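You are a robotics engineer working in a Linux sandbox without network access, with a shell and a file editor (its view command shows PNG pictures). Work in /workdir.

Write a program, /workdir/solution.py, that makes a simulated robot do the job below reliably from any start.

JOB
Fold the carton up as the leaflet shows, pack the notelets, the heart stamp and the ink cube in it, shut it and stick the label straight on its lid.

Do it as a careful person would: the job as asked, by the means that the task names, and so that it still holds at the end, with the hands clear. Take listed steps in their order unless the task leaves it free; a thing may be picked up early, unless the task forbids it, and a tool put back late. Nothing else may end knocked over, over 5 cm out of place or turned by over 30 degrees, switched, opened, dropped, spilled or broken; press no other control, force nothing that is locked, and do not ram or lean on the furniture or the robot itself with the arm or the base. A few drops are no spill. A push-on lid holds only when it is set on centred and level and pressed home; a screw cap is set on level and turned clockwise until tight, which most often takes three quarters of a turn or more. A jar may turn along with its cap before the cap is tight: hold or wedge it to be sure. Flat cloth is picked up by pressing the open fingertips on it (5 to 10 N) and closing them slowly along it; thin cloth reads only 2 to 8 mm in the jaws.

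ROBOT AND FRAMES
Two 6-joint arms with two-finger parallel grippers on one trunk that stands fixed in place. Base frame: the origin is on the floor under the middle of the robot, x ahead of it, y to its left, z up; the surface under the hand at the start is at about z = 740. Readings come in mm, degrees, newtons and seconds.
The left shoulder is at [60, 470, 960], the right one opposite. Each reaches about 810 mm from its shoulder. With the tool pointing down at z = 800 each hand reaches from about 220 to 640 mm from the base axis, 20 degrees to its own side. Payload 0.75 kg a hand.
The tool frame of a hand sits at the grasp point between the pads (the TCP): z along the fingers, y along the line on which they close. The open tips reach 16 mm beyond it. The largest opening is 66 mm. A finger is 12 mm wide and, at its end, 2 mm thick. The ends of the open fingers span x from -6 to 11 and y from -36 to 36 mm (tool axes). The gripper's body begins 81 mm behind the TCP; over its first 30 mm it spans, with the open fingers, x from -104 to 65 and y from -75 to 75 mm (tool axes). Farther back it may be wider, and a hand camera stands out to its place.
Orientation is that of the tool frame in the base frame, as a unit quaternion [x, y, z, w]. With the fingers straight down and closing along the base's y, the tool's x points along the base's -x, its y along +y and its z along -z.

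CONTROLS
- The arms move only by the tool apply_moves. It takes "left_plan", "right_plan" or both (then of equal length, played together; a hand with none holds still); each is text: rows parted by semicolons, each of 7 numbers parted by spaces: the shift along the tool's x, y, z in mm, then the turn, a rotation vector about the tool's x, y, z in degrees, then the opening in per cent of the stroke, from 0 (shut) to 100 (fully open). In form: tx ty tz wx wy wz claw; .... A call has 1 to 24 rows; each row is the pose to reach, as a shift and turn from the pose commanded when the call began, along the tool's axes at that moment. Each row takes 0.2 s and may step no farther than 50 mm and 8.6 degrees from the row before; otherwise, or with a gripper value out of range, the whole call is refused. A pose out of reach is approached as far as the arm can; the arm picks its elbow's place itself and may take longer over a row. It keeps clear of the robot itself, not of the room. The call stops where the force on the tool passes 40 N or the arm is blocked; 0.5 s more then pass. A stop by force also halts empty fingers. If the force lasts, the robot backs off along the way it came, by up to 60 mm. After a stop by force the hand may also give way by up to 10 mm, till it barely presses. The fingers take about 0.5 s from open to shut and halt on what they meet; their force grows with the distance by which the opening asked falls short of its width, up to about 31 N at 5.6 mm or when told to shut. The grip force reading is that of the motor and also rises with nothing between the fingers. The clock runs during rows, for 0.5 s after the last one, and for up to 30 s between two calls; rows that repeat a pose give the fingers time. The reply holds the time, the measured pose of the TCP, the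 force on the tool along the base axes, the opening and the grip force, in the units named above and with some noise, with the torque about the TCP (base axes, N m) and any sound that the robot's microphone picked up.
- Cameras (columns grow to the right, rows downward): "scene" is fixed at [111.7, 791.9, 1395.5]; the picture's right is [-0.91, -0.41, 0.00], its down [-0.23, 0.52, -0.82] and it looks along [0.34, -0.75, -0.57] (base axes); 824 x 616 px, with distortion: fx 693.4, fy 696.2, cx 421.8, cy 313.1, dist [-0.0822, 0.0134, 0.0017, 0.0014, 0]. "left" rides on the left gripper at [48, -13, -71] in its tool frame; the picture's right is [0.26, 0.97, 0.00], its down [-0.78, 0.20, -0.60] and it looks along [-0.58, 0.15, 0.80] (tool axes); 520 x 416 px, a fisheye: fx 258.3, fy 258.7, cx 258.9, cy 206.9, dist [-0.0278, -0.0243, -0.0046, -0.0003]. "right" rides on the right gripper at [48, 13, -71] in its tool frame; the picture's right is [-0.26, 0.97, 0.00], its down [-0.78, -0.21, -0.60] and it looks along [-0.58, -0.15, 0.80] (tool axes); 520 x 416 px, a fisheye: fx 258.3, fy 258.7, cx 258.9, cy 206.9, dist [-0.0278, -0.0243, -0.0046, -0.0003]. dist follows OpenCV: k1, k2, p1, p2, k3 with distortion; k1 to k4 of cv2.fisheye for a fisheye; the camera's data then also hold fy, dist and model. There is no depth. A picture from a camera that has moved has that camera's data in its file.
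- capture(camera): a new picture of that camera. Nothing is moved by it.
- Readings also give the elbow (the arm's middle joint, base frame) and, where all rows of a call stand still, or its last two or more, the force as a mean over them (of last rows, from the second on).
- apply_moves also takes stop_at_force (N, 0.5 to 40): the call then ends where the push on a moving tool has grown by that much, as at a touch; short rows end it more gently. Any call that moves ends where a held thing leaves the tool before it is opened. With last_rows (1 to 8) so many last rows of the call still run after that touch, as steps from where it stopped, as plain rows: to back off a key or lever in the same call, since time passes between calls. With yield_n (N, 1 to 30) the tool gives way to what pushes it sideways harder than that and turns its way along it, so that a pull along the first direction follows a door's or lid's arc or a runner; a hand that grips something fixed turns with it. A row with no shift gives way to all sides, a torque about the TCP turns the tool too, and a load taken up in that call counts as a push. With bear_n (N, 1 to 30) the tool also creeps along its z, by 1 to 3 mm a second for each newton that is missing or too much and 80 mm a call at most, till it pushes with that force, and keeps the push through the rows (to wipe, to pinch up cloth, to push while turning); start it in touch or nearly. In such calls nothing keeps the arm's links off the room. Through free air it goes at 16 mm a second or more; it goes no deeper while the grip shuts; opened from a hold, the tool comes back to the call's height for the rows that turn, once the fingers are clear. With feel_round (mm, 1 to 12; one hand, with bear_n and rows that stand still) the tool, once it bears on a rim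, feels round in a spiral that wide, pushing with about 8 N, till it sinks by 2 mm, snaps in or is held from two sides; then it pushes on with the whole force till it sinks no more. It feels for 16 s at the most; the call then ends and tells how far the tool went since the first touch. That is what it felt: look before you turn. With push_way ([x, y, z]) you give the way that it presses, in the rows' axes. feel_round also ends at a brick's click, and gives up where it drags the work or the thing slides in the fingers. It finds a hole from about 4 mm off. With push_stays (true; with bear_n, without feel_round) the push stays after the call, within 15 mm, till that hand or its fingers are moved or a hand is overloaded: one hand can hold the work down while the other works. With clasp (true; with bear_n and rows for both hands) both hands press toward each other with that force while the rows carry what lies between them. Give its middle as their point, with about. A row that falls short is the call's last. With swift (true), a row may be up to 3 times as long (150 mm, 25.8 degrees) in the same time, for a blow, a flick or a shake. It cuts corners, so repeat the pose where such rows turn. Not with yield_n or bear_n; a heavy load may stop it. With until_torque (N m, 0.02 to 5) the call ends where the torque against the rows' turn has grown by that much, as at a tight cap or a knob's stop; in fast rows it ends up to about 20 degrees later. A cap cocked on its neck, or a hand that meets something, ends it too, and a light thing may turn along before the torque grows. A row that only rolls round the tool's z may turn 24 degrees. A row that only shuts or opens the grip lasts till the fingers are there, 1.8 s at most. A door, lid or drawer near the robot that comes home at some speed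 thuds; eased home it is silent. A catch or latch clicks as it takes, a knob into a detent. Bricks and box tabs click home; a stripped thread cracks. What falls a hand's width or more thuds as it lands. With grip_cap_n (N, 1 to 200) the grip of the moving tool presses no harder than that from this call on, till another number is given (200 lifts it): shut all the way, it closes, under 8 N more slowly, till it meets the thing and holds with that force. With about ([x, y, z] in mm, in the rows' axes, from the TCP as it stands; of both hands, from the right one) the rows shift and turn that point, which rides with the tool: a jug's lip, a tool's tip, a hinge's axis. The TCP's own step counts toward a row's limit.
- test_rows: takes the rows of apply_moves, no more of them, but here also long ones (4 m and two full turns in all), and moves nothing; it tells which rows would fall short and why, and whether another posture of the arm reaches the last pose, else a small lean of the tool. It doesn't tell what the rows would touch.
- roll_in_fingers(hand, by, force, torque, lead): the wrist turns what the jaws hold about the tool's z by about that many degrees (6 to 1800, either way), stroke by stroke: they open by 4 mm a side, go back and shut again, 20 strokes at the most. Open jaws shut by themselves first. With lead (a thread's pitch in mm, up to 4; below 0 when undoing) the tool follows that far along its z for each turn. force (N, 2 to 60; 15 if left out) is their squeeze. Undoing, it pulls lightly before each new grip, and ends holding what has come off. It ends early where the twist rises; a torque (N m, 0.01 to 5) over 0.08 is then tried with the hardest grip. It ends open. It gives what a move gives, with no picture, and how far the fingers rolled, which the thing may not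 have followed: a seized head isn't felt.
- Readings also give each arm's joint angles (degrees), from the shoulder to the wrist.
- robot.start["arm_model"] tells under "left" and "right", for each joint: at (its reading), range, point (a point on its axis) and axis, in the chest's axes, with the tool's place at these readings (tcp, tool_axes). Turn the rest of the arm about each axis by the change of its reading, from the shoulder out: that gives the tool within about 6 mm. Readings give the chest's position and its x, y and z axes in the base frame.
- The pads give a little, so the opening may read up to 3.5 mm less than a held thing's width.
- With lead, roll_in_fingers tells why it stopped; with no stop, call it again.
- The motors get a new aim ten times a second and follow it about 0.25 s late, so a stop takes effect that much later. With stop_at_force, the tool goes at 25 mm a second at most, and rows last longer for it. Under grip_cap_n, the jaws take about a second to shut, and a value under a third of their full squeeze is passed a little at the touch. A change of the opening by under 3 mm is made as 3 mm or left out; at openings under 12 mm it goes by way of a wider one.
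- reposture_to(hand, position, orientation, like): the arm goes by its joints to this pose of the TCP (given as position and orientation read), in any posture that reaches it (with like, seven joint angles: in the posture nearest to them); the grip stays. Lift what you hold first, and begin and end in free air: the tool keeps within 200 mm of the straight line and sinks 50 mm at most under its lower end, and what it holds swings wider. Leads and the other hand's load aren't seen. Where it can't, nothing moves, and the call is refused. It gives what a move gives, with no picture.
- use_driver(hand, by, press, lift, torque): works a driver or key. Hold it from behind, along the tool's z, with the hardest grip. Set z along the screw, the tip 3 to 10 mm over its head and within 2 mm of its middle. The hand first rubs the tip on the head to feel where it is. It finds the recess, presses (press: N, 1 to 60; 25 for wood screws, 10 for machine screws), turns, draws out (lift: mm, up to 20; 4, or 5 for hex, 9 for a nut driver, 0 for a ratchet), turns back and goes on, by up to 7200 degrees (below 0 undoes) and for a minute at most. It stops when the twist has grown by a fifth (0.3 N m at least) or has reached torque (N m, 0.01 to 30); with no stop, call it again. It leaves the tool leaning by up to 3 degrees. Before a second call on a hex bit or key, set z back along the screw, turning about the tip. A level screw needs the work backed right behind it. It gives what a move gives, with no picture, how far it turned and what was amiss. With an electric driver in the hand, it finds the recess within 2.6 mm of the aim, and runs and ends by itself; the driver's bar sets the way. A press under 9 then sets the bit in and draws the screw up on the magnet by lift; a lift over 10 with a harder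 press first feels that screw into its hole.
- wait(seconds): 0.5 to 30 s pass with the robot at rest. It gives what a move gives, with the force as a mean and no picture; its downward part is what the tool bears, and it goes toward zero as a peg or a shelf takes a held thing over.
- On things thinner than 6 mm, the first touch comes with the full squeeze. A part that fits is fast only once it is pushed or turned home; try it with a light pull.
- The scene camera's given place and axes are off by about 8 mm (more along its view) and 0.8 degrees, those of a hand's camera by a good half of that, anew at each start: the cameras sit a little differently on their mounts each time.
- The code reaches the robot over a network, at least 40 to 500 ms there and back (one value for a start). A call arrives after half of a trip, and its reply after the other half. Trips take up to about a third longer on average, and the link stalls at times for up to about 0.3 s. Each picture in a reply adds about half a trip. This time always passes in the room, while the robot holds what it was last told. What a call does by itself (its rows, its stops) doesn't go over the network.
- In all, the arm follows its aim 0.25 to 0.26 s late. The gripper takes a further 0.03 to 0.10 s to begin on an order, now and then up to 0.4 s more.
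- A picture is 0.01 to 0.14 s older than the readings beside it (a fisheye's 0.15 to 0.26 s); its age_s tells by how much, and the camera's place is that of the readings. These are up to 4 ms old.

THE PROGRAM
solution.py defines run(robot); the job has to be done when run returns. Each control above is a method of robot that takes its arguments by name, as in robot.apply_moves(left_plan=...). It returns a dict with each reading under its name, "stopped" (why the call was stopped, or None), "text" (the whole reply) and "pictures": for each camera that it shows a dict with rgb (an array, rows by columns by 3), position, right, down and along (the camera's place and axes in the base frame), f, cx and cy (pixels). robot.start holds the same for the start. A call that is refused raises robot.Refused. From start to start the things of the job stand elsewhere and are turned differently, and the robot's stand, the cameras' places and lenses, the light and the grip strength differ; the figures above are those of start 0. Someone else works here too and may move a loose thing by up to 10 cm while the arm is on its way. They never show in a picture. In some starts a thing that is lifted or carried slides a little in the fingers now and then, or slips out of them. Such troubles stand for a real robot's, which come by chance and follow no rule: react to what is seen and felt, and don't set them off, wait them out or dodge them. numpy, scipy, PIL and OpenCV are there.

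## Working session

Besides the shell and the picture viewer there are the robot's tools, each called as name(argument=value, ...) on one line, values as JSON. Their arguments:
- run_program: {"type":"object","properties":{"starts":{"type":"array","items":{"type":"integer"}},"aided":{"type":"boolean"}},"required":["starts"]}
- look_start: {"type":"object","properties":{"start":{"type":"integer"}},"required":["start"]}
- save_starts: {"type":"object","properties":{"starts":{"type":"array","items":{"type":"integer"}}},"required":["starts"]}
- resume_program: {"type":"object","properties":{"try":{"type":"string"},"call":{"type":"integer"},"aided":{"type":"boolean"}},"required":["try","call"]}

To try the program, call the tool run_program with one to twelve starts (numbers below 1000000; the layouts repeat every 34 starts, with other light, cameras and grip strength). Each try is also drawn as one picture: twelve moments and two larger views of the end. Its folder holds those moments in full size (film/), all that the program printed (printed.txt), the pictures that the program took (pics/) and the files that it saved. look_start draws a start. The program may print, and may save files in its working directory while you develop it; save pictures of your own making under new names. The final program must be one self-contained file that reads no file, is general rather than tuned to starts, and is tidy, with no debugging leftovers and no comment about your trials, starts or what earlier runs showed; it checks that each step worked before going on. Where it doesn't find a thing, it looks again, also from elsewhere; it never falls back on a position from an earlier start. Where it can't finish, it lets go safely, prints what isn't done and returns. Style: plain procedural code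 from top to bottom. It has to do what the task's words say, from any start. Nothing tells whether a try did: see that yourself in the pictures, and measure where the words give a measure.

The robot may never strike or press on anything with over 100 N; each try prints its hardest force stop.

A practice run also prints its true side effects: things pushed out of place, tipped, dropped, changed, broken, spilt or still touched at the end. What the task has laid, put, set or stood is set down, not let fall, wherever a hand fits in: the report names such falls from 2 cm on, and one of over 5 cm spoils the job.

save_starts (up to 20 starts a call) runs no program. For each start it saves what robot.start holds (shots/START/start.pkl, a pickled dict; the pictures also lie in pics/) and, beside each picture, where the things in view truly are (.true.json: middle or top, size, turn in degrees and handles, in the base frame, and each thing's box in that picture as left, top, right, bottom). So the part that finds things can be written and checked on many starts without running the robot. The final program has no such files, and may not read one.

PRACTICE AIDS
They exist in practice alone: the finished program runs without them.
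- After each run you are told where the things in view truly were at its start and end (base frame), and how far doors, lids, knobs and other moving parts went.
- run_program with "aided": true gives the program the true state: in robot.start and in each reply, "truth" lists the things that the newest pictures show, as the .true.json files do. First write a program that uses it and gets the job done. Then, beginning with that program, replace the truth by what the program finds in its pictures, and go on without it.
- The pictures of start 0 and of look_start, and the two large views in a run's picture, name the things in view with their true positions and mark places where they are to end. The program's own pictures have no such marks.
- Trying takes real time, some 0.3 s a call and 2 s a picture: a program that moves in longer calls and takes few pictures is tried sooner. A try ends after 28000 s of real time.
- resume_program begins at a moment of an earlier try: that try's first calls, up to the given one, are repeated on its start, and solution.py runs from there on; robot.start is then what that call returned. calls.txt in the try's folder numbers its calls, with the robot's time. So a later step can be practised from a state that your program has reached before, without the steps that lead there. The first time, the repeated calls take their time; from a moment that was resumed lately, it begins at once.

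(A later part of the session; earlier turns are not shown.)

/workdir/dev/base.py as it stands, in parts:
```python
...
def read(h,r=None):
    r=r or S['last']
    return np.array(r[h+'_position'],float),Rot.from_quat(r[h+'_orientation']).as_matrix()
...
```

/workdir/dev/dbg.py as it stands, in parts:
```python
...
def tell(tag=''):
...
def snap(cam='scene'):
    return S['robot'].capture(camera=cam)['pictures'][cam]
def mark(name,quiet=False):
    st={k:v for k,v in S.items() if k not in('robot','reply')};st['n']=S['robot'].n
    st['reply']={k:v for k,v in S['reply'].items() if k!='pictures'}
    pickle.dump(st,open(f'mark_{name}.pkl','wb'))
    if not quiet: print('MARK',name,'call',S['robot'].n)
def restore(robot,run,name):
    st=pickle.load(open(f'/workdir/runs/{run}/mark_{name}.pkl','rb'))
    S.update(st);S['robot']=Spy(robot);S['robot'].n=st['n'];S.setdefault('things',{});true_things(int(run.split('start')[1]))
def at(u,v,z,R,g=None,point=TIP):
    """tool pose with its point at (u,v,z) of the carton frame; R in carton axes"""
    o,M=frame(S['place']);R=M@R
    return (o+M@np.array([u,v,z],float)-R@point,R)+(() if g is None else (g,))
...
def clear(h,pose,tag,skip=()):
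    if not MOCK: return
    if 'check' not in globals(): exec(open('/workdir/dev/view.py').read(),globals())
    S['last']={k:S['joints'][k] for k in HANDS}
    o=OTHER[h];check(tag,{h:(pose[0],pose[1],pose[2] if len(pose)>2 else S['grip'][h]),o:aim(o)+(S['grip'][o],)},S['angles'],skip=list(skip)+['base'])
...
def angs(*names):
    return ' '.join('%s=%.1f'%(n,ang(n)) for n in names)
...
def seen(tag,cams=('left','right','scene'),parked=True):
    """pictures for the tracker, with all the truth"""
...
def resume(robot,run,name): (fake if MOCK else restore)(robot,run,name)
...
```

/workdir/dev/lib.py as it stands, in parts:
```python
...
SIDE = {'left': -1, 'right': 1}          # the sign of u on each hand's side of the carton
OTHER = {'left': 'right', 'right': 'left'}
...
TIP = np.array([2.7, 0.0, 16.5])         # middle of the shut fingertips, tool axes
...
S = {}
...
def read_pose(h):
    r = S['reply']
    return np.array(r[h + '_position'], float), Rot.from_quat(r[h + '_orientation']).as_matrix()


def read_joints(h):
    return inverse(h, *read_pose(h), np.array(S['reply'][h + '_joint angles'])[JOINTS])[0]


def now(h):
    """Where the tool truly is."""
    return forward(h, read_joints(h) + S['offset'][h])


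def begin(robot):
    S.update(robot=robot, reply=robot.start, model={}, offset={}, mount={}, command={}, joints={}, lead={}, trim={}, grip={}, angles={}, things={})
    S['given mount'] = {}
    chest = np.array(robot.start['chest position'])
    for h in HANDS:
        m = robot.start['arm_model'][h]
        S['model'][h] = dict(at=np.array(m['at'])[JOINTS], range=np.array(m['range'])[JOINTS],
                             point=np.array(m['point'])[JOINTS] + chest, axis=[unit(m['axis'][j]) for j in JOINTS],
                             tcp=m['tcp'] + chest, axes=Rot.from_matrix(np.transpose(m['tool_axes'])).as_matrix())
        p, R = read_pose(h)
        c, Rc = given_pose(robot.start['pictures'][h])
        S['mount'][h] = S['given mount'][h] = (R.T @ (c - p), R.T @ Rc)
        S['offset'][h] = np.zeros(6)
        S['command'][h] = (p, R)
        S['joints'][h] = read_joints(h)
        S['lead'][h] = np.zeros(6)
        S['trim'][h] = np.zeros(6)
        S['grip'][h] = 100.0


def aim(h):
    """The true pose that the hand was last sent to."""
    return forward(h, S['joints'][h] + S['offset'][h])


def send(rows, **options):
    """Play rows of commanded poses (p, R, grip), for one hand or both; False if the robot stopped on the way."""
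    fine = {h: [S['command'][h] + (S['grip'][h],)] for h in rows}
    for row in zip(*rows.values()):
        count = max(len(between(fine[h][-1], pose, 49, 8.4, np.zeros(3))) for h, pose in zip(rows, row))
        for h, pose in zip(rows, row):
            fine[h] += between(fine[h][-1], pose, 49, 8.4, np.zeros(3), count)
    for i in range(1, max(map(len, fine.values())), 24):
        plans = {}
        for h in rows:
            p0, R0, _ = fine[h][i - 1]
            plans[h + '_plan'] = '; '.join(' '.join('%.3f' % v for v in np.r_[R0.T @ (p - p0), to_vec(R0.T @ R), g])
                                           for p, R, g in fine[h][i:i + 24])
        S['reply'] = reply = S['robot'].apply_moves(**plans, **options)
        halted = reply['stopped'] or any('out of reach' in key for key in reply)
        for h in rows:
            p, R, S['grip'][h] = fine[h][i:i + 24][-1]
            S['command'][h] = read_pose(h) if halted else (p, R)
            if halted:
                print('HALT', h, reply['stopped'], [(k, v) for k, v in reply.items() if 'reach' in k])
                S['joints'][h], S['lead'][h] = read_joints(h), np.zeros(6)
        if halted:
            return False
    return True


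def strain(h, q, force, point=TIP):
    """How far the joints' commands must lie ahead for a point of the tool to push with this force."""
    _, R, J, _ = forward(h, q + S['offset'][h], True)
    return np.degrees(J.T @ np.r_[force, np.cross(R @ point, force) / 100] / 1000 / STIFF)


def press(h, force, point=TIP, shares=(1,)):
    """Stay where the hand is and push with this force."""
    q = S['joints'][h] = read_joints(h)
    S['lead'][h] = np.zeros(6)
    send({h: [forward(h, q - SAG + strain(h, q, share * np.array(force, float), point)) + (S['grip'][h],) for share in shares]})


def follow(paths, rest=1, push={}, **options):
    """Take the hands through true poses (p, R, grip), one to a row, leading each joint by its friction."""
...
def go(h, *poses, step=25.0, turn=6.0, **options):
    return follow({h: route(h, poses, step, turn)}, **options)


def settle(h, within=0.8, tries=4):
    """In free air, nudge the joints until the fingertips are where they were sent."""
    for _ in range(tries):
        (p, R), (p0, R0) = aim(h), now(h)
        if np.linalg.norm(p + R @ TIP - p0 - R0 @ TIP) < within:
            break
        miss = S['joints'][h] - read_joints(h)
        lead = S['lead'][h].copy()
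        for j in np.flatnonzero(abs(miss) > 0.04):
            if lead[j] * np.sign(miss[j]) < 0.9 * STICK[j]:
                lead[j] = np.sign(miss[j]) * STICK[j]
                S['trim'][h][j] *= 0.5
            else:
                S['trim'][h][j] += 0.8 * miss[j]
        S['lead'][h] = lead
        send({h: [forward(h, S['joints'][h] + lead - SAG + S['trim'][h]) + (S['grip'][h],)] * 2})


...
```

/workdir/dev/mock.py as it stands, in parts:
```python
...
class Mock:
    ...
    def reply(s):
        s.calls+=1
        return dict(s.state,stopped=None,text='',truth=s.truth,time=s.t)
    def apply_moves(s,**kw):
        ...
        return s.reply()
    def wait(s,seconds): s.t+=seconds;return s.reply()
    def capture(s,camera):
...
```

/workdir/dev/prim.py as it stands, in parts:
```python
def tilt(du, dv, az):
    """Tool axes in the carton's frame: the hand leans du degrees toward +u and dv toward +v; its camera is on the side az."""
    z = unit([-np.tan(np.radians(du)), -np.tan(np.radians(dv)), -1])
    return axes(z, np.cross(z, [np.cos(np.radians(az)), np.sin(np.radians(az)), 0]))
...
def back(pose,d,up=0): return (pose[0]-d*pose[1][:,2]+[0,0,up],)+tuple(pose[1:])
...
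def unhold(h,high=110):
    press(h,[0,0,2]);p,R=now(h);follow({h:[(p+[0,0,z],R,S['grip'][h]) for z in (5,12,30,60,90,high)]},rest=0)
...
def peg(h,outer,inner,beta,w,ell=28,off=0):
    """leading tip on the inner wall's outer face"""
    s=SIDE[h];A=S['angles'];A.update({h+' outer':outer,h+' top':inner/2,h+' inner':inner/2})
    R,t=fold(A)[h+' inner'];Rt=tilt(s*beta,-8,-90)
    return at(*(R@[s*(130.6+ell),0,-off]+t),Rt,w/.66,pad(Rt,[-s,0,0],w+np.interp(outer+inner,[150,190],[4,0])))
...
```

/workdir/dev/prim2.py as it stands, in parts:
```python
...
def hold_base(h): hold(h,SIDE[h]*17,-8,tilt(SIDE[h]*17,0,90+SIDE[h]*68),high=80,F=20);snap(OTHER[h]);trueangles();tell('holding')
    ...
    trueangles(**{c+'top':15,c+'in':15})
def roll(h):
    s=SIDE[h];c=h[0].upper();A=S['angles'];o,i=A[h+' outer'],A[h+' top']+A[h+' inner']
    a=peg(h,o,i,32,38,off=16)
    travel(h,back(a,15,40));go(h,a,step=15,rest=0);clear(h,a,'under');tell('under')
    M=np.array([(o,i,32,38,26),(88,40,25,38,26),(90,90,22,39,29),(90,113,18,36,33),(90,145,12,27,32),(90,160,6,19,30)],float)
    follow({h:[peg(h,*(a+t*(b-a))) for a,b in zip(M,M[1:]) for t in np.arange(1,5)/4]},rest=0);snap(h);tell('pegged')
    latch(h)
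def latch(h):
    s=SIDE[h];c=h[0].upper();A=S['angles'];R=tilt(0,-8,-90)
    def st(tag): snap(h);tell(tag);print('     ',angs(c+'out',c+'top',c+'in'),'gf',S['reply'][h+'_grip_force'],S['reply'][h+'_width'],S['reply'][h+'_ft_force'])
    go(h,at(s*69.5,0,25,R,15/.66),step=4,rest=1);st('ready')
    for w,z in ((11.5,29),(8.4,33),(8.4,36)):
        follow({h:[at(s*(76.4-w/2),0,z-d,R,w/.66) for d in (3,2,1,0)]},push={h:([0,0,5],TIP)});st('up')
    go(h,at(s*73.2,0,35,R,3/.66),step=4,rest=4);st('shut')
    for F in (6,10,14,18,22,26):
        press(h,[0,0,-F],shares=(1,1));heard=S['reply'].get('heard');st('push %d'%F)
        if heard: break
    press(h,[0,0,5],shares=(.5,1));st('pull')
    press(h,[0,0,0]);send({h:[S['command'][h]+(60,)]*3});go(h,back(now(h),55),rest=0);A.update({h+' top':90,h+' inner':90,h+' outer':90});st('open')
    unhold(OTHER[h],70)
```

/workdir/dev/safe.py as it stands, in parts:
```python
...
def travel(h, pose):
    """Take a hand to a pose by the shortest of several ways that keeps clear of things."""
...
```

resume_program(try="044_start11", call=355, aided=true)

```text
start 11: the program ran to its end; ended at 634 s after 6 calls; force stops 0; side effects: stationery box is still touched; stationery box right inner is still touched; picture: runs/045_start11/film.png
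truly, at the start (base frame, mm): carton middle [362.0, 33.0, 741.0], turned -90.0 degrees; notelets middle [407.0, -319.0, 755.0], turned -87.0 degrees; carton inside top [366.0, 33.0, 742.0], turned -90.0 degrees; heart stamp middle [497.0, -330.0, 757.0], turned -98.0 degrees; ink cube middle [577.0, -316.0, 755.0], turned -85.0 degrees; label middle [378.0, 384.0, 815.0], turned -123.0 degrees; carton left outer wall middle [362.0, 134.0, 741.0], turned to -0.0 degrees (shut 90.0, open 0.0); carton left front ear middle [292.0, 126.0, 741.0], turned to -0.0 degrees (shut 90.0, open 0.0); carton left wall top middle [362.0, 162.0, 741.0], turned to -0.0 degrees (shut 90.0, open 0.0); carton front wall middle [291.0, 33.0, 741.0], turned to 0.0 degrees (shut 90.0, open 0.0); carton left inner wall middle [362.0, 188.0, 741.0], turned to -0.0 degrees (shut 90.0, open 0.0); carton left back ear middle [431.0, 126.0, 741.0], turned to 0.0 degrees (shut 90.0, open 0.0); carton back wall middle [433.0, 33.0, 741.0], turned to -0.0 degrees (shut 90.0, open 0.0); carton right front ear middle [292.0, -60.0, 741.0], turned to -0.0 degrees (shut 90.0, open 0.0); carton left lid wing middle [504.0, 119.0, 741.0], turned to 0.0 degrees (shut 90.0, open 0.0); carton right outer wall middle [362.0, -68.0, 741.0], turned to -0.0 degrees (shut 90.0, open 0.0)
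truly, at the end (base frame, mm): carton middle [339.0, 10.0, 741.0], turned -90.0 degrees; notelets middle [407.0, -319.0, 755.0], turned -87.0 degrees; carton inside top [343.0, 10.0, 742.0], turned -90.0 degrees; heart stamp middle [497.0, -330.0, 757.0], turned -98.0 degrees; ink cube middle [577.0, -316.0, 755.0], turned -85.0 degrees; label middle [378.0, 384.0, 815.0], turned -123.0 degrees; carton right inner wall middle [340.0, -133.0, 782.0], turned to 11.7 degrees (shut 90.0, open 0.0); carton left inner wall middle [338.0, 81.0, 766.0], turned to 83.9 degrees (shut 90.0, open 0.0); carton front wall middle [292.0, 9.0, 766.0], turned to 88.1 degrees (shut 90.0, open 0.0); carton left front ear middle [311.0, 83.0, 765.0], turned to 89.3 degrees (shut 90.0, open 0.0); carton left outer wall middle [338.0, 86.0, 766.0], turned to 89.5 degrees (shut 90.0, open 0.0); carton left wall top middle [338.0, 84.0, 791.0], turned to 95.3 degrees (shut 90.0, open 0.0); carton right wall top middle [340.0, -112.0, 766.0], turned to -0.3 degrees (shut 90.0, open 0.0); carton left back ear middle [366.0, 84.0, 765.0], turned to 89.3 degrees (shut 90.0, open 0.0); carton back wall middle [386.0, 10.0, 766.0], turned to 88.2 degrees (shut 90.0, open 0.0); carton right outer wall middle [340.0, -88.0, 753.0], turned to 28.1 degrees (shut 90.0, open 0.0)
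truly, parts that move: carton left outer wall turns from 90 (shut) to 0 (open) degrees: -0 at the start, -0 to 89.5 on the way, 89.5 at the end; carton left front ear turns from 90 (shut) to 0 (open) degrees: -0 at the start, -0 to 89.3 on the way, 89.3 at the end; carton left wall top turns from 90 (shut) to 0 (open) degrees: -0 at the start, -0 to 95.4 on the way, 95.3 at the end; carton front wall turns from 90 (shut) to 0 (open) degrees: 0 at the start, 0 to 88.1 on the way, 88.1 at the end; carton left inner wall turns from 90 (shut) to 0 (open) degrees: -0 at the start, -0 to 83.9 on the way, 83.9 at the end; carton left back ear turns from 90 (shut) to 0 (open) degrees: 0 at the start, 0 to 89.3 on the way, 89.3 at the end; carton back wall turns from 90 (shut) to 0 (open) degrees: -0 at the start, -0 to 88.2 on the way, 88.2 at the end; carton right front ear turns from 90 (shut) to 0 (open) degrees: -0 at the start, -0 to 84.1 on the way, 84.1 at the end
 [-0.2, -0.2, 960.0]
chest axes: [[1.0, 0.0, 0.0001], [0.0, 1.0, 0.0001], [-0.0001, -0.0001, 1.0]]
{'right_plan': '-4.314 3.746 9.500 -1.114 -2.654 6.828 100.000; -6.580 7.611 18.461 -2.418 -4.660 13.233 57.576; -8.449 10.786 26.556 -3.660 -6.526 19.807 57.576; -10.624 12.775 31.477 -4.624 -8.548 26.465 57.576; -12.182 14.064 36.076 -5.571 -10.423 33.262 57.576; -13.039 14.681 40.419 -6.489 -12.158 40.187 57.576; -13.119 14.670 44.568 -7.364 -13.756 47.232 57.576; -12.345 14.091 48.580 -8.184 -15.226 54.387 57.576; -10.650 13.015 52.504 -8.934 -16.572 61.644 57.576; -7.974 11.531 56.385 -9.601 -17.804 68.994 57.576; -4.262 9.735 60.257 -10.169 -18.927 76.429 57.576; 0.525 7.736 64.146 -10.624 -19.952 83.940 57.576; 6.420 5.651 68.069 -10.948 -20.888 91.519 57.576; 6.420 5.651 68.069 -10.948 -20.888 91.519 57.576'}
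wait dev [ 5.5  9.4 19.9] [-4.7 -2.1 -0.7] q [ 38.    9.9 128.   63.3  23.2 -16.8] want [ 38.5  11.8 127.   53.1  23.4  -7.6] lead [-0.1  0.7  0.5  0.1 -0.2  0.2] [ 0.  -0.2  0.1  0.5 -0.  -0.1]
go dev [ 5.4  7.5 17.2] [-4.1 -1.9  0.1] q [ 39.1  19.7 127.   84.1  19.8 -38.6] want [ 39.4  21.3 126.7  73.3  18.8 -28.6] lead [ 0.1  0.7 -0.5  0.1 -0.2 -0.2] [ 0.  -0.2  0.1  0.5 -0.  -0.1]
time: 630.2
left_position: [330.0, 38.4, 757.7]
left_orientation: [0.83, -0.54, 0.068, 0.121]
left_ft_force: [3.4, -6.1, 14.8]
left_moment: [-0.01, -0.07, -0.09]
left_width: 0.0
left_grip_force: 26.0
left_joint angles: [54.0, 40.7, 0.0, 90.7, 16.9, 37.3, 155.4]
left_elbow: [201.9, 275.0, 1148.0]
rig
wait dev [ 6.   8.3 17.4] [-4.1 -1.9  0.2] q [ 39.1  19.7 126.8  83.8  19.7 -38.1] want [ 39.4  21.3 126.7  73.3  18.8 -28.6] lead [ 0.1  0.7 -0.5  0.1 -0.2 -0.2] [ 0.  -0.2  0.1  0.5 -0.  -0.1]
reposture dev [-3.  -3.9 -4. ] [0.6 0.7 0.6] q [ 39.3  21.8 126.7  73.2  18.8 -28.2] want [ 39.4  21.3 126.7  73.3  18.8 -28.6] lead [ 0.1  0.7 -0.5  0.1 -0.2 -0.2] [ 0.  -0.2  0.1  0.5 -0.  -0.1]
time: 632.8
left_position: [329.9, 38.5, 757.7]
left_orientation: [0.83, -0.54, 0.068, 0.121]
left_ft_force: [3.0, -5.4, 14.5]
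left_moment: [-0.06, -0.05, -0.04]
left_width: 0.0
left_grip_force: 25.9
left_joint angles: [54.0, 40.7, 0.0, 90.8, 16.9, 37.3, 155.4]
left_elbow: [201.9, 275.0, 1148.0]
right_position: [335.0, -164.8, 789.9]
right_orientation: [0.006, 0.963, 0.261, 0.064]
right_ft_force: 
same dev [-3.1 -3.6 -4. ] [0.6 0.7 0.6] q [ 39.4  21.8 126.7  73.2  18.8 -28.1] want [ 39.4  21.3 126.7  73.3  18.8 -28.6] lead [ 0.1  0.7 -0.5  0.1 -0.2 -0.2] [ 0.  -0.2  0.1  0.5 -0.  -0.1]
```

```bash
cd /workdir; cut -c1-1500 runs/045_start11/printed.txt | head -30
```

```text
begin dev [ 2.7  2.4 10.7] [ 1.5 -3.6  0.3] q [ 42.5   7.  109.8  10.4  51.7 -54.6] want [ 43.4  10.2 108.    7.5  53.9 -52.2] lead [-0.1 -0.7  0.5 -0.1  0.2 -0.2] [ 0.  -0.2  0.1  0.5 -0.  -0.1]
travel dev [ 5.7  9.6 20.3] [-4.7 -2.1 -0.7] q [ 38.    9.9 127.9  63.1  23.2 -16.6] want [ 38.5  11.8 127.   53.1  23.4  -7.6] lead [-0.1  0.7  0.5  0.1 -0.2  0.2] [ 0.  -0.2  0.1  0.5 -0.  -0.1]
time: 627.1
left_position: [330.1, 38.3, 757.7]
left_orientation: [0.83, -0.54, 0.068, 0.121]
left_ft_force: [4.3, -6.0, 15.2]
left_moment: [0.02, -0.05, -0.08]
left_width: 0.0
left_grip_force: 25.3
left_joint angles: [54.0, 40.8, 0.0, 90.7, 16.9, 37.3, 155.4]
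left_elbow: [201.9, 275.0, 1148.0]
right_position: [338.7, -162.9, 863.2]
right_orientation: [0.006, 0.949, 0.304, 0.086]
right_ft_force: [2.0, 0.7, 4.2]
right_moment: [0.0, 0.19, 0.21]
right_width: 38.1
right_grip_force: 0.0
right_joint angles: [38.1, 9.8, 0.0, 128.0, 63.1, 23.1, -16.6]
right_elbow: [146.9, -402.0, 1245.1]
right joints allow a turn about the tool's z of: [190.0, -160.0]
chest position: [-0.2, -0.2, 960.0]
chest axes: [[1.0, 0.0, 0.0001], [0.0, 1.0, 0.0001], [-0.0001, -0.0001, 1.0]]
{'right_plan': '-4.314 3.746 9.500 -1.114 -2.654 6.828 100.000; -6.580 7.611 18.461 -2.418 -4.660 13.233 57.576; -8.449 10.786 26.556 -3.660 -6.526 19.807 57.576; -10.624 12.775 31.477 -4.624 -8.548 26.465 57.576; -12.182 14.064 36.076 -5.571 -10.423 33.262 57.576; -13.039 14.681 40.419 -6.489 -12.158 40.187 57.576; -13.119 14.670 44.568 -7.364 -13.756 47.232 57.576; -12.345 14.091 48.580 -8.184 -15.226 54.387 57.576; -10.650 13.015 52.504 -8.934 -16.572 61.644 57.576; -7.974 11.531 56.385 -9.601 -17.804 68.994 57.576; -4.262 9.735 60.257 -10.169 -18.927 76.429 57.576; 0.525 7.736 64.146 -10.624 -19.952 83.940 57.576; 6.420 5.651 68.069 -10.948 -20.888 91.519 57.576; 6.420 5.651 68.069 -10.948 -20.888 91.519 57.576'}
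wait dev [ 5.5  9.4 19.9] [-4.7 -2.1 -0.7] q [ 38.    9.9 128.   63.3  23.2 -16.8] want [ 38.5  11.8 127.   53.1  23.4  -7.6] lead [-0.1  0.7  0.5  0.1 -0.2  0.2] [ 0.  -0.2  0.1  0.5 -0.  -0.1]
go dev [ 5.4  7.5 17.2] [-4.1 -1.9  0.1] q [ 39.1  19.7 127.   84.1  19.8 -38.6] want [ 39.4  21.3 126.7  73.3  18.8 -28.6] lead [ 0.1  0.7 -0.5  0.1 -0.2 -0.2] [ 0.  -0.2  0.1  0.5 -0.  -0.1]
time: 630.2
left_position: [330.0, 38.4, 757.7]
left_orientation: [0.83, -0.54, 0.068, 0.121]
left_ft_force: [3.4, -6.1, 14.8]
left_moment: [-0.01, -0.07, -0.09]
```

```bash
cd /workdir/dev; python3 - <<'E'
s=open('lib.py').read()
a=s.index("        S['reply'] = reply = S['robot'].apply_moves");b=s.index("def strain")
s=s[:a]+'''        S['reply'] = reply = S['robot'].apply_moves(**plans, **options)
        halted = reply['stopped'] or any('out of reach' in key for key in reply)
        for h in rows:
            p, R, S['grip'][h] = fine[h][i:i + 24][-1]
            S['command'][h] = read_pose(h) if halted else (p, R)
            if halted:
                S['joints'][h], S['lead'][h] = read_joints(h), np.zeros(6)
                S['adrift'].add(h)
        if reply['stopped'] and len(rows) == 1 and restore_other:
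            # A stop also sets the other hand's command to where it stands, which takes away its push.
            other = OTHER[h]
            before, S['command'][other] = S['command'][other], read_pose(other)
            S['adrift'].add(other)
            send({other: [before + (S['grip'][other],)]}, False)
        if halted:
            return False
    return True


'''+s[b:]
s=s.replace("def send(rows, **options):","def send(rows, restore_other=True, **options):")
s=s.replace("angles={}, things={})","angles={}, things={},\n             adrift=set())")
open('lib.py','w').write(s)
s=open('safe.py').read()
s+='''    (p, R), (p0, R0) = aim(h), now(h)
    if h in S['adrift'] or np.linalg.norm(p + R @ TIP - p0 - R0 @ TIP) > 9:
        S['adrift'].discard(h)
        S['reply'] = S['robot'].reposture_to(hand=h, position=list(S['command'][h][0]), like=S['reply'][h + '_joint angles'],
                                             orientation=list(Rot.from_matrix(S['command'][h][1]).as_quat()))
'''
open('safe.py','w').write(s)
s=open('dbg.py').read()
s=s.replace("S.setdefault('things',{});","S.setdefault('things',{});S.setdefault('adrift',set());")
open('dbg.py','w').write(s)
s=open('mock.py').read()
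s=s.replace("    def wait(s,seconds)","    def reposture_to(s,**kw): return s.reply()\n    def wait(s,seconds)")
open('mock.py','w').write(s)
E
cat > e22.py <<'E'
def run(robot):
    resume(robot,'043_start11',339);A=S['angles'];h='left';s=-1
    S['command']['right']=read_pose('right');S['adrift']={'left','right'}
    go(h,back(now(h),60),rest=0);A.update({h+' top':90,h+' inner':90,h+' outer':90});unhold('right',70)
    seen('l_in');hold_base('left');roll('right');seen('r_in');mark('rolled')
E
./b e22.py 11 2
```

```text
MARK rolled call 398
start 11 time 83 calls 59
```

resume_program(try="043_start11", call=339, aided=true)

```text
start 11: the program ran to its end; ended at 677 s after 64 calls; force stops 0; side effects: none; picture: runs/046_start11/film.png
truly, at the start (base frame, mm): carton middle [362.0, 33.0, 741.0], turned -90.0 degrees; notelets middle [407.0, -319.0, 755.0], turned -87.0 degrees; carton inside top [366.0, 33.0, 742.0], turned -90.0 degrees; heart stamp middle [497.0, -330.0, 757.0], turned -98.0 degrees; ink cube middle [577.0, -316.0, 755.0], turned -85.0 degrees; label middle [378.0, 384.0, 815.0], turned -123.0 degrees; carton left outer wall middle [362.0, 134.0, 741.0], turned to -0.0 degrees (shut 90.0, open 0.0); carton left front ear middle [292.0, 126.0, 741.0], turned to -0.0 degrees (shut 90.0, open 0.0); carton left wall top middle [362.0, 162.0, 741.0], turned to -0.0 degrees (shut 90.0, open 0.0); carton front wall middle [291.0, 33.0, 741.0], turned to 0.0 degrees (shut 90.0, open 0.0); carton left inner wall middle [362.0, 188.0, 741.0], turned to -0.0 degrees (shut 90.0, open 0.0); carton left back ear middle [431.0, 126.0, 741.0], turned to 0.0 degrees (shut 90.0, open 0.0); carton back wall middle [433.0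, 33.0, 741.0], turned to -0.0 degrees (shut 90.0, open 0.0); carton right front ear middle [292.0, -60.0, 741.0], turned to -0.0 degrees (shut 90.0, open 0.0); carton left lid wing middle [504.0, 119.0, 741.0], turned to 0.0 degrees (shut 90.0, open 0.0); carton right outer wall middle [362.0, -68.0, 741.0], turned to -0.0 degrees (shut 90.0, open 0.0)
truly, at the end (base frame, mm): carton middle [338.0, 11.0, 741.0], turned -90.0 degrees; notelets middle [407.0, -319.0, 755.0], turned -87.0 degrees; carton inside top [342.0, 11.0, 742.0], turned -90.0 degrees; heart stamp middle [497.0, -330.0, 757.0], turned -98.0 degrees; ink cube middle [577.0, -316.0, 755.0], turned -85.0 degrees; label middle [378.0, 384.0, 815.0], turned -123.0 degrees; carton right wall top middle [339.0, -96.0, 783.0], turned to 54.0 degrees (shut 90.0, open 0.0); carton left lid wing middle [416.0, 97.0, 826.0], turned to -0.4 degrees (shut 90.0, open 0.0); carton right lid wing middle [416.0, -74.0, 826.0], turned to 3.4 degrees (shut 90.0, open 0.0); carton right inner wall middle [339.0, -71.0, 791.0], turned to 59.5 degrees (shut 90.0, open 0.0); carton left wall top middle [338.0, 84.0, 791.0], turned to 94.9 degrees (shut 90.0, open 0.0); carton right outer wall middle [339.0, -81.0, 761.0], turned to 51.5 degrees (shut 90.0, open 0.0); carton left outer wall middle [338.0, 87.0, 766.0], turned to 89.5 degrees (shut 90.0, open 0.0); carton left inner wall middle [338.0, 82.0, 766.0], turned to 84.2 degrees (shut 90.0, open 0.0); carton right front ear middle [312.0, -64.0, 765.0], turned to 85.4 degrees (shut 90.0, open 0.0); carton left front ear middle [311.0, 84.0, 765.0], turned to 89.3 degrees (shut 90.0, open 0.0)
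truly, parts that move: carton left outer wall turns from 90 (shut) to 0 (open) degrees: -0 at the start, -0 to 89.5 on the way, 89.5 at the end; carton left front ear turns from 90 (shut) to 0 (open) degrees: -0 at the start, -0 to 89.3 on the way, 89.3 at the end; carton left wall top turns from 90 (shut) to 0 (open) degrees: -0 at the start, -0 to 95.4 on the way, 94.9 at the end; carton front wall turns from 90 (shut) to 0 (open) degrees: 0 at the start, 0 to 88.2 on the way, 88.2 at the end; carton left inner wall turns from 90 (shut) to 0 (open) degrees: -0 at the start, -0 to 84.2 on the way, 84.2 at the end; carton left back ear turns from 90 (shut) to 0 (open) degrees: 0 at the start, 0 to 89.3 on the way, 89.3 at the end; carton back wall turns from 90 (shut) to 0 (open) degrees: -0 at the start, -0 to 88.3 on the way, 88.3 at the end; carton right front ear turns from 90 (shut) to 0 (open) degrees: -0 at the start, -0 to 90 on the way, 85.4 at the end
ed pose is now the measured one
[367] up | Rin=96 Rtop=76 | [339  10 741] -90 t0 | L[-22.5 -12.7   1. ] e[-0.8 -0.6 -0.1] w0 R[71.3 -4.7 25.2] e[-0.1 -0.1  0. ] w12
      Rout=89.2 Rtop=76.0 Rin=96.4 gf 0.8 11.9 [-0.6, -1.2, 0.1]
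   NOTE 368 stopped in row 4 (right hand) the held thing left the tool; the commanded pose is now the measured one
[370] up | Rin=101 | [339  10 741] -90 t0 | L[-22.9 -13.    0.9] e[-1.2 -0.9 -0.3] w0 R[70.9 -2.5 33.8] e[-0.2 -0.3  0. ] w8
      Rout=89.4 Rtop=74.5 Rin=100.6 gf 1.2 8.2 [-0.9, -0.7, -0.5]
[372] up | Rin=97 | [339  10 741] -90 t0 | L[-23.1 -13.1   0.9] e[-1.4 -1.  -0.3] w0 R[69.9 -0.3 39.2] e[-2.3 -0.3  3.2] w8
      Rout=90.5 Rtop=75.1 Rin=97.2 gf 1.3 8.2 [2.3, 3.7, -6.5]
[374] shut |  | [339  11 741] -90 t0 | L[-23.3 -13.1   0.9] e[-1.6 -1.  -0.3] w0 R[70.   0.7 41.2] e[-3.2  0.7  6.2] w7
      Rout=90.0 Rtop=76.0 Rin=96.7 gf 26.3 6.8 [5.4, 7.0, 0.2]
[376] push 6 |  | [339  11 741] -90 t0 | L[-23.3 -13.1   0.9] e[-1.6 -1.  -0.3] w0 R[69.9  0.7 41.1] e[-0.1 -0.1 -0.1] w6
      Rout=90.3 Rtop=75.2 Rin=97.8 gf 26.1 6.5 [3.1, 6.1, 4.0]
[378] push 10 |  | [339  11 741] -90 t0 | L[-23.3 -13.1   0.9] e[-1.6 -1.  -0.3] w0 R[69.8  0.7 41.1] e[-0.1  0.   0. ] w6
      Rout=90.4 Rtop=74.8 Rin=98.3 gf 25.8 6.5 [2.1, 5.0, 8.5]
[380] push 14 |  | [339  11 741] -90 t0 | L[-23.3 -13.1   0.8] e[-1.6 -1.  -0.4] w0 R[70.   0.7 41. ] e[ 0.2 -0.  -0.1] w6
      Rout=90.0 Rtop=75.3 Rin=98.0 gf 25.8 6.5 [-0.1, 1.7, 10.9]
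[382] push 18 |  | [339  11 741] -90 t0 | L[-23.4 -13.1   0.8] e[-1.7 -1.  -0.4] w0 R[70.1  0.7 41. ] e[ 0.1 -0.  -0. ] w6
      Rout=89.9 Rtop=75.3 Rin=98.2 gf 25.8 6.5 [1.0, 1.4, 15.6]
[384] push 22 |  | [339  11 741] -90 t0 | L[-23.4 -13.1   0.8] e[-1.7 -1.  -0.4] w0 R[70.3  0.6 40.9] e[ 0.2 -0.  -0.1] w6
      Rout=89.5 Rtop=75.9 Rin=97.8 gf 25.6 6.5 [3.6, 5.8, 20.0]
[386] push 26 |  | [339  11 741] -90 t0 | L[-23.3 -13.2   0.8] e[-1.6 -1.1 -0.4] w0 R[70.8  0.5 40.7] e[ 0.4 -0.1 -0.2] w6
      Rout=89.3 Rtop=76.3 Rin=97.6 gf 25.4 6.5 [1.3, 1.9, 21.8]
[388] pull | Rin=108 Rtop=72 | [338  11 741] -90 t0 | L[-23.4 -13.3   0.9] e[-1.7 -1.2 -0.3] w0 R[70.8  0.4 41.4] e[ 0.  -0.1  0.7] w6
      Rout=89.8 Rtop=72.0 Rin=108.2 gf 16.0 5.8 [-4.0, -6.7, -6.7]
[392] open | Rfe=85 Rin=60 Rtop=54 | [338  11 741] -90 t0 | L[-23.4 -13.4   1.1] e[-1.7 -1.3 -0.1] w0 R[70.9 -9.5 95.2] e[-0.1 -2.  -0.7] w40
      Rout=nan Rtop=54.0 Rin=59.5 gf 0.1 39.8 [0.4, 0.2, -5.5]
[403] r_in | Rout=52 | [338  11 741] -90 t0 |
MARK rolled call 403
```

```bash
cd /workdir; dev/log 046_start11 | head -14
```

```text
[351] l_in | Lin=84 Lout=90 Ltop=95 Rbe=86 Rfe=84 Rin=12 Rwing=3 Rout=44 | [340   9 741] -90 t0 |
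[358] holding | B=88 F=88 Lbe=89 Lfe=89 lid=-39 | [340   9 741] -90 t0 |
[360] under |  | [340   9 741] -90 t0 | R[165.8  -2.3  37.2] e[ 3.4 -2.3 -4.3] w38
[362] pegged | Rbe=89 Rfe=89 Rin=62 Rout=89 Rtop=101 | [339   9 741] -90 t0 | R[69.5 -4.2 18.3] e[ 0.2 -4.2 -4.4] w20
[364] ready |  | [339   9 741] -90 t0 | R[68.2 -5.  20.6] e[-1.3 -5.  -4.4] w16
      Rout=89.1 Rtop=99.5 Rin=63.3 gf 2.5 15.6 [-3.3, -3.4, 0.7]
   NOTE 365 stopped in row 5 (right hand) the held thing left the tool; the commanded pose is now the measured one
[367] up | Rin=96 Rtop=76 | [339  10 741] -90 t0 | R[71.3 -4.7 25.2] e[-0.1 -0.1  0. ] w12
      Rout=89.2 Rtop=76.0 Rin=96.4 gf 0.8 11.9 [-0.6, -1.2, 0.1]
   NOTE 368 stopped in row 4 (right hand) the held thing left the tool; the commanded pose is now the measured one
[370] up | Rin=101 | [339  10 741] -90 t0 | R[70.9 -2.5 33.8] e[-0.2 -0.3  0. ] w8
      Rout=89.4 Rtop=74.5 Rin=100.6 gf 1.2 8.2 [-0.9, -0.7, -0.5]
[372] up | Rin=97 | [339  10 741] -90 t0 | R[69.9 -0.3 39.2] e[-2.3 -0.3  3.2] w8
      Rout=90.5 Rtop=75.1 Rin=97.2 gf 1.3 8.2 [2.3, 3.7, -6.5]
```

```bash
cd /workdir/dev; python3 - <<'E'
s=open('prim2.py').read()
a=s.index('def roll(h):')
s=s[:a]+'''def roll(h):
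    s=SIDE[h];c=h[0].upper();A=S['angles'];o,i=A[h+' outer'],A[h+' top']+A[h+' inner']
    M=[(88,40,25,38,26),(90,90,22,39,29),(90,113,18,36,33),(90,145,12,27,32),(90,160,6,19,30)]
    M=np.array([(o,i,32,38,26)]+M if i<35 else [(o,i,26,44,28),(90,max(i,90),20,38,31)]+[m for m in M if m[1]>i+10],float)
    a=peg(h,*M[0],off=16)
    travel(h,back(a,15,40));go(h,a,step=15,rest=0);clear(h,a,'under');tell('under')
    follow({h:[peg(h,*(a+t*(b-a))) for a,b in zip(M,M[1:]) for t in np.arange(1,5)/4]},rest=0);snap(h);tell('pegged')
    latch(h)
def latch(h):
    s=SIDE[h];c=h[0].upper();A=S['angles'];R=tilt(0,-8,-90)
    def st(tag): snap(h);tell(tag);print('     ',angs(c+'out',c+'top',c+'in'),'gf',S['reply'][h+'_grip_force'],S['reply'][h+'_width'],S['reply'][h+'_ft_force'])
    go(h,at(s*69.5,0,21,R,15/.66),step=4,rest=1);st('ready')
    z=21
    for w in (11.8,8.6,5.4,2.2):
        for tries in range(4):
            z+=2
            follow({h:[at(s*(76.6-max(w,6)/2),0,z-d,R,w/.66) for d in (2,1,0)]},push={h:([0,0,5],TIP)});st('up')
            if S['reply'][h+'_width']<max(w+1.5,6.2): break
    for F in (6,11,16,21,26):
        press(h,[0,0,-F],shares=(1,1));heard=S['reply'].get('heard');st('push %d'%F)
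        if heard: break
    press(h,[0,0,5],shares=(.5,1));st('pull')
    press(h,[0,0,0]);send({h:[S['command'][h]+(60,)]*3});go(h,back(now(h),55),rest=0);A.update({h+' top':90,h+' inner':90,h+' outer':90});st('open')
    unhold(OTHER[h],70)
'''
open('prim2.py','w').write(s)
E
cat > e22.py <<'E'
def run(robot):
    resume(robot,'046_start11',362);latch('right');seen('r_in');mark('rolled')
E
./b e22.py 11 2
cat > e23.py <<'E'
def run(robot):
    resume(robot,'046_start11',403);hold_base('left');roll('right');seen('r_in');mark('rolled')
E
```

```text
MARK rolled call 397
start 11 time 40 calls 35
```

resume_program(try="046_start11", call=362, aided=true)

```text
start 11: the program ran to its end; ended at 675 s after 39 calls; force stops 0; side effects: none; picture: runs/047_start11/film.png
truly, at the start (base frame, mm): carton middle [362.0, 33.0, 741.0], turned -90.0 degrees; notelets middle [407.0, -319.0, 755.0], turned -87.0 degrees; carton inside top [366.0, 33.0, 742.0], turned -90.0 degrees; heart stamp middle [497.0, -330.0, 757.0], turned -98.0 degrees; ink cube middle [577.0, -316.0, 755.0], turned -85.0 degrees; label middle [378.0, 384.0, 815.0], turned -123.0 degrees; carton left outer wall middle [362.0, 134.0, 741.0], turned to -0.0 degrees (shut 90.0, open 0.0); carton left front ear middle [292.0, 126.0, 741.0], turned to -0.0 degrees (shut 90.0, open 0.0); carton left wall top middle [362.0, 162.0, 741.0], turned to -0.0 degrees (shut 90.0, open 0.0); carton front wall middle [291.0, 33.0, 741.0], turned to 0.0 degrees (shut 90.0, open 0.0); carton left inner wall middle [362.0, 188.0, 741.0], turned to -0.0 degrees (shut 90.0, open 0.0); carton left back ear middle [431.0, 126.0, 741.0], turned to 0.0 degrees (shut 90.0, open 0.0); carton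 back wall middle [433.0, 33.0, 741.0], turned to -0.0 degrees (shut 90.0, open 0.0); carton right front ear middle [292.0, -60.0, 741.0], turned to -0.0 degrees (shut 90.0, open 0.0); carton left lid wing middle [504.0, 119.0, 741.0], turned to 0.0 degrees (shut 90.0, open 0.0); carton right outer wall middle [362.0, -68.0, 741.0], turned to -0.0 degrees (shut 90.0, open 0.0)
truly, at the end (base frame, mm): carton middle [336.0, 11.0, 741.0], turned -91.0 degrees; notelets middle [407.0, -319.0, 755.0], turned -87.0 degrees; carton inside top [340.0, 11.0, 742.0], turned -91.0 degrees; heart stamp middle [497.0, -330.0, 757.0], turned -98.0 degrees; ink cube middle [577.0, -316.0, 755.0], turned -85.0 degrees; label middle [378.0, 384.0, 815.0], turned -123.0 degrees; carton right lid wing middle [412.0, -75.0, 826.0], turned to 3.4 degrees (shut 90.0, open 0.0); carton left lid wing middle [415.0, 96.0, 826.0], turned to -0.4 degrees (shut 90.0, open 0.0); carton left wall top middle [337.0, 85.0, 791.0], turned to 95.3 degrees (shut 90.0, open 0.0); carton right wall top middle [336.0, -62.0, 791.0], turned to 80.7 degrees (shut 90.0, open 0.0); carton left outer wall middle [337.0, 87.0, 766.0], turned to 89.5 degrees (shut 90.0, open 0.0); carton right outer wall middle [336.0, -65.0, 766.0], turned to 89.5 degrees (shut 90.0, open 0.0); carton left inner wall middle [337.0, 82.0, 766.0], turned to 83.9 degrees (shut 90.0, open 0.0); carton left front ear middle [310.0, 85.0, 765.0], turned to 89.3 degrees (shut 90.0, open 0.0); carton left back ear middle [364.0, 85.0, 765.0], turned to 89.4 degrees (shut 90.0, open 0.0); carton right inner wall middle [336.0, -60.0, 767.0], turned to 98.4 degrees (shut 90.0, open 0.0)
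truly, parts that move: carton left outer wall turns from 90 (shut) to 0 (open) degrees: -0 at the start, -0 to 89.5 on the way, 89.5 at the end; carton left front ear turns from 90 (shut) to 0 (open) degrees: -0 at the start, -0 to 89.3 on the way, 89.3 at the end; carton left wall top turns from 90 (shut) to 0 (open) degrees: -0 at the start, -0 to 95.4 on the way, 95.3 at the end; carton front wall turns from 90 (shut) to 0 (open) degrees: 0 at the start, 0 to 88.2 on the way, 88.2 at the end; carton left inner wall turns from 90 (shut) to 0 (open) degrees: -0 at the start, -0 to 83.9 on the way, 83.9 at the end; carton left back ear turns from 90 (shut) to 0 (open) degrees: 0 at the start, 0 to 89.4 on the way, 89.4 at the end; carton back wall turns from 90 (shut) to 0 (open) degrees: -0 at the start, -0 to 88.3 on the way, 88.3 at the end; carton right front ear turns from 90 (shut) to 0 (open) degrees: -0 at the start, -0 to 89.4 on the way, 89.4 at the end
.8 -4.4 -2.2] w16
      Rout=89.1 Rtop=99.6 Rin=63.2 gf 3.6 16.0 [-2.5, -4.6, 4.0]
[366] up | Rin=85 Rtop=84 | [339   9 741] -90 t0 | L[-22.  -12.3   1. ] e[-0.3 -0.2 -0.2] w0 R[69.6 -4.5 19.8] e[-1.1 -4.5 -3.2] w12
      Rout=89.0 Rtop=84.2 Rin=84.8 gf 5.3 12.2 [5.6, 9.5, -6.3]
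   NOTE 367 stopped in row 4 (right hand) the held thing left the tool; the commanded pose is now the measured one
[369] up | Rin=105 Rtop=73 | [339  10 741] -90 t0 | L[-22.5 -12.6   1. ] e[-0.8 -0.5 -0.2] w0 R[71.7 -4.7 20.6] e[-0.3 -0.2  0.1] w8
      Rout=89.6 Rtop=73.3 Rin=105.1 gf 0.5 7.8 [-2.5, -4.5, -0.4]
   NOTE 370 stopped in row 4 (right hand) the held thing left the tool; the commanded pose is now the measured one
[372] up | Rin=108 | [338  10 741] -90 t0 | L[-23.2 -13.8   1.1] e[-1.5 -1.7 -0.1] w0 R[71.1 -5.  25.2] e[-0.6 -1.3 -0.2] w5
      Rout=89.7 Rtop=72.6 Rin=107.7 gf 27.7 5.4 [-2.4, -2.7, -3.0]
[374] up |  | [338  11 743] -90 t1 | L[-23.6 -13.6   1.9] e[-1.9 -1.5  0.7] w0 R[70.3 -4.8 28.3] e[-3.3 -4.8 -0.7] w5
      Rout=89.8 Rtop=71.6 Rin=108.7 gf 19.9 5.4 [-1.1, 0.4, -12.1]
[376] push 6 |  | [337  11 742] -90 t0 | L[-24.  -14.3   1.6] e[-2.2 -2.2  0.4] w0 R[70.2 -6.1 26.4] e[-0.1 -1.4 -1.9] w5
      Rout=89.8 Rtop=72.0 Rin=108.3 gf 20.0 5.4 [-0.3, 2.8, -1.3]
[378] push 11 |  | [337  11 741] -91 t0 | L[-24.2 -14.6   1.1] e[-2.4 -2.5 -0.1] w0 R[70.4 -6.9 25. ] e[ 0.2 -0.7 -1.4] w5
      Rout=89.8 Rtop=72.3 Rin=108.0 gf 19.5 5.4 [0.7, 3.1, 10.4]
[380] push 16 |  | [337  11 741] -91 t0 | L[-24.3 -14.6   1.1] e[-2.5 -2.5 -0.1] w0 R[70.4 -6.9 24.9] e[-0.   0.  -0.1] w5
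      Rout=89.8 Rtop=72.4 Rin=107.8 gf 20.2 5.4 [2.3, 4.2, 12.9]
[382] push 21 |  | [337  11 741] -91 t0 | L[-24.3 -14.6   1.1] e[-2.5 -2.5 -0.1] w0 R[70.4 -7.  24.8] e[-0.  -0.1 -0.1] w5
      Rout=89.7 Rtop=73.2 Rin=107.1 gf 19.8 5.4 [-1.8, -2.1, 17.3]
[384] push 26 | Rin=100 Rtop=80 | [336  11 741] -91 t0 | L[-24.3 -14.7   1.1] e[-2.5 -2.6 -0.1] w0 R[70.3 -6.7 24.3] e[-0.1  0.3 -0.5] w5
      Rout=89.6 Rtop=80.0 Rin=100.5 gf 20.0 5.4 [3.7, 8.3, 21.9]
[386] pull |  | [336  11 741] -91 t0 | L[-24.4 -14.8   1.1] e[-2.7 -2.7 -0.1] w0 R[70.4 -6.6 24.4] e[0.1 0.  0.1] w5
      Rout=89.6 Rtop=81.1 Rin=99.4 gf 20.2 5.4 [-2.3, -3.1, -6.0]
[390] open | B=88 Rin=98 | [336  11 741] -91 t0 | L[-24.7 -14.9   1.1] e[-3.  -2.8 -0.1] w0 R[ 71.1 -14.4  77.7] e[ 1.  -0.9 -1.3] w39
      Rout=89.5 Rtop=80.7 Rin=98.4 gf 0.1 39.4 [-0.2, 0.0, -6.5]
[401] r_in | Lbe=89 Rwing=3 | [336  11 741] -91 t0 |
MARK rolled call 401
```

```bash
cd /workdir; dev/log 047_start11 | head -12
```

```text
[364] ready | F=88 Lfe=89 Lin=84 Lout=89 Ltop=95 Rbe=89 Rfe=89 Rin=63 Rout=89 Rtop=100 | [339   9 741] -90 t0 | R[67.7 -4.4 18.8] e[-1.8 -4.4 -2.2] w1
      Rout=89.1 Rtop=99.6 Rin=63.2 gf 3.6 16.0 [-2.5, -4.6, 4.0]
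[366] up | Rin=85 Rtop=84 | [339   9 741] -90 t0 | R[69.6 -4.5 19.8] e[-1.1 -4.5 -3.2] w12
      Rout=89.0 Rtop=84.2 Rin=84.8 gf 5.3 12.2 [5.6, 9.5, -6.3]
   NOTE 367 stopped in row 4 (right hand) the held thing left the tool; the commanded pose is now the measured one
[369] up | Rin=105 Rtop=73 | [339  10 741] -90 t0 | R[71.7 -4.7 20.6] e[-0.3 -0.2  0.1] w8
      Rout=89.6 Rtop=73.3 Rin=105.1 gf 0.5 7.8 [-2.5, -4.5, -0.4]
   NOTE 370 stopped in row 4 (right hand) the held thing left the tool; the commanded pose is now the measured one
[372] up | Rin=108 | [338  10 741] -90 t0 | R[71.1 -5.  25.2] e[-0.6 -1.3 -0.2] w5
      Rout=89.7 Rtop=72.6 Rin=107.7 gf 27.7 5.4 [-2.4, -2.7, -3.0]
[374] up |  | [338  11 743] -90 t1 | R[70.3 -4.8 28.3] e[-3.3 -4.8 -0.7] w5
      Rout=89.8 Rtop=71.6 Rin=108.7 gf 19.9 5.4 [-1.1, 0.4, -12.1]
```

```bash
cd /workdir/dev; python3 - <<'E'
s=open('prim2.py').read()
a=s.index('    z=21\n')
s=s[:a]+'''    z=21
    for w in (11.8,8.6,5.2):
        for tries in range(4):
            z+=2
            follow({h:[at(s*(76.6-max(w,6)/2),0,z-d,R,w/.66) for d in (2,1,0)]},push={h:([0,0,5],TIP)});st('up')
            if S['reply'][h+'_width']<max(w+1.5,6.2): break
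    p,R=now(h);S['joints'][h]=read_joints(h)
    follow({h:[(p,R,2.9/.66)]},rest=3);st('shut')
    for d in (3,6,9,12,15):
        follow({h:[(p-[0,0,d-k],R,2.9/.66) for k in (1.5,0)]},push={h:([0,0,-14],TIP)});heard=S['reply'].get('heard');st('push %d'%d)
        if heard: break
    press(h,[0,0,0]);send({h:[S['command'][h]+(60,)]*3});go(h,back(now(h),55),rest=0);A.update({h+' top':90,h+' inner':90,h+' outer':90});st('open')
    unhold(OTHER[h],70)
'''
open('prim2.py','w').write(s)
E
./b e23.py 11 2
```

```text
MARK rolled call 446
start 11 time 61 calls 43
```

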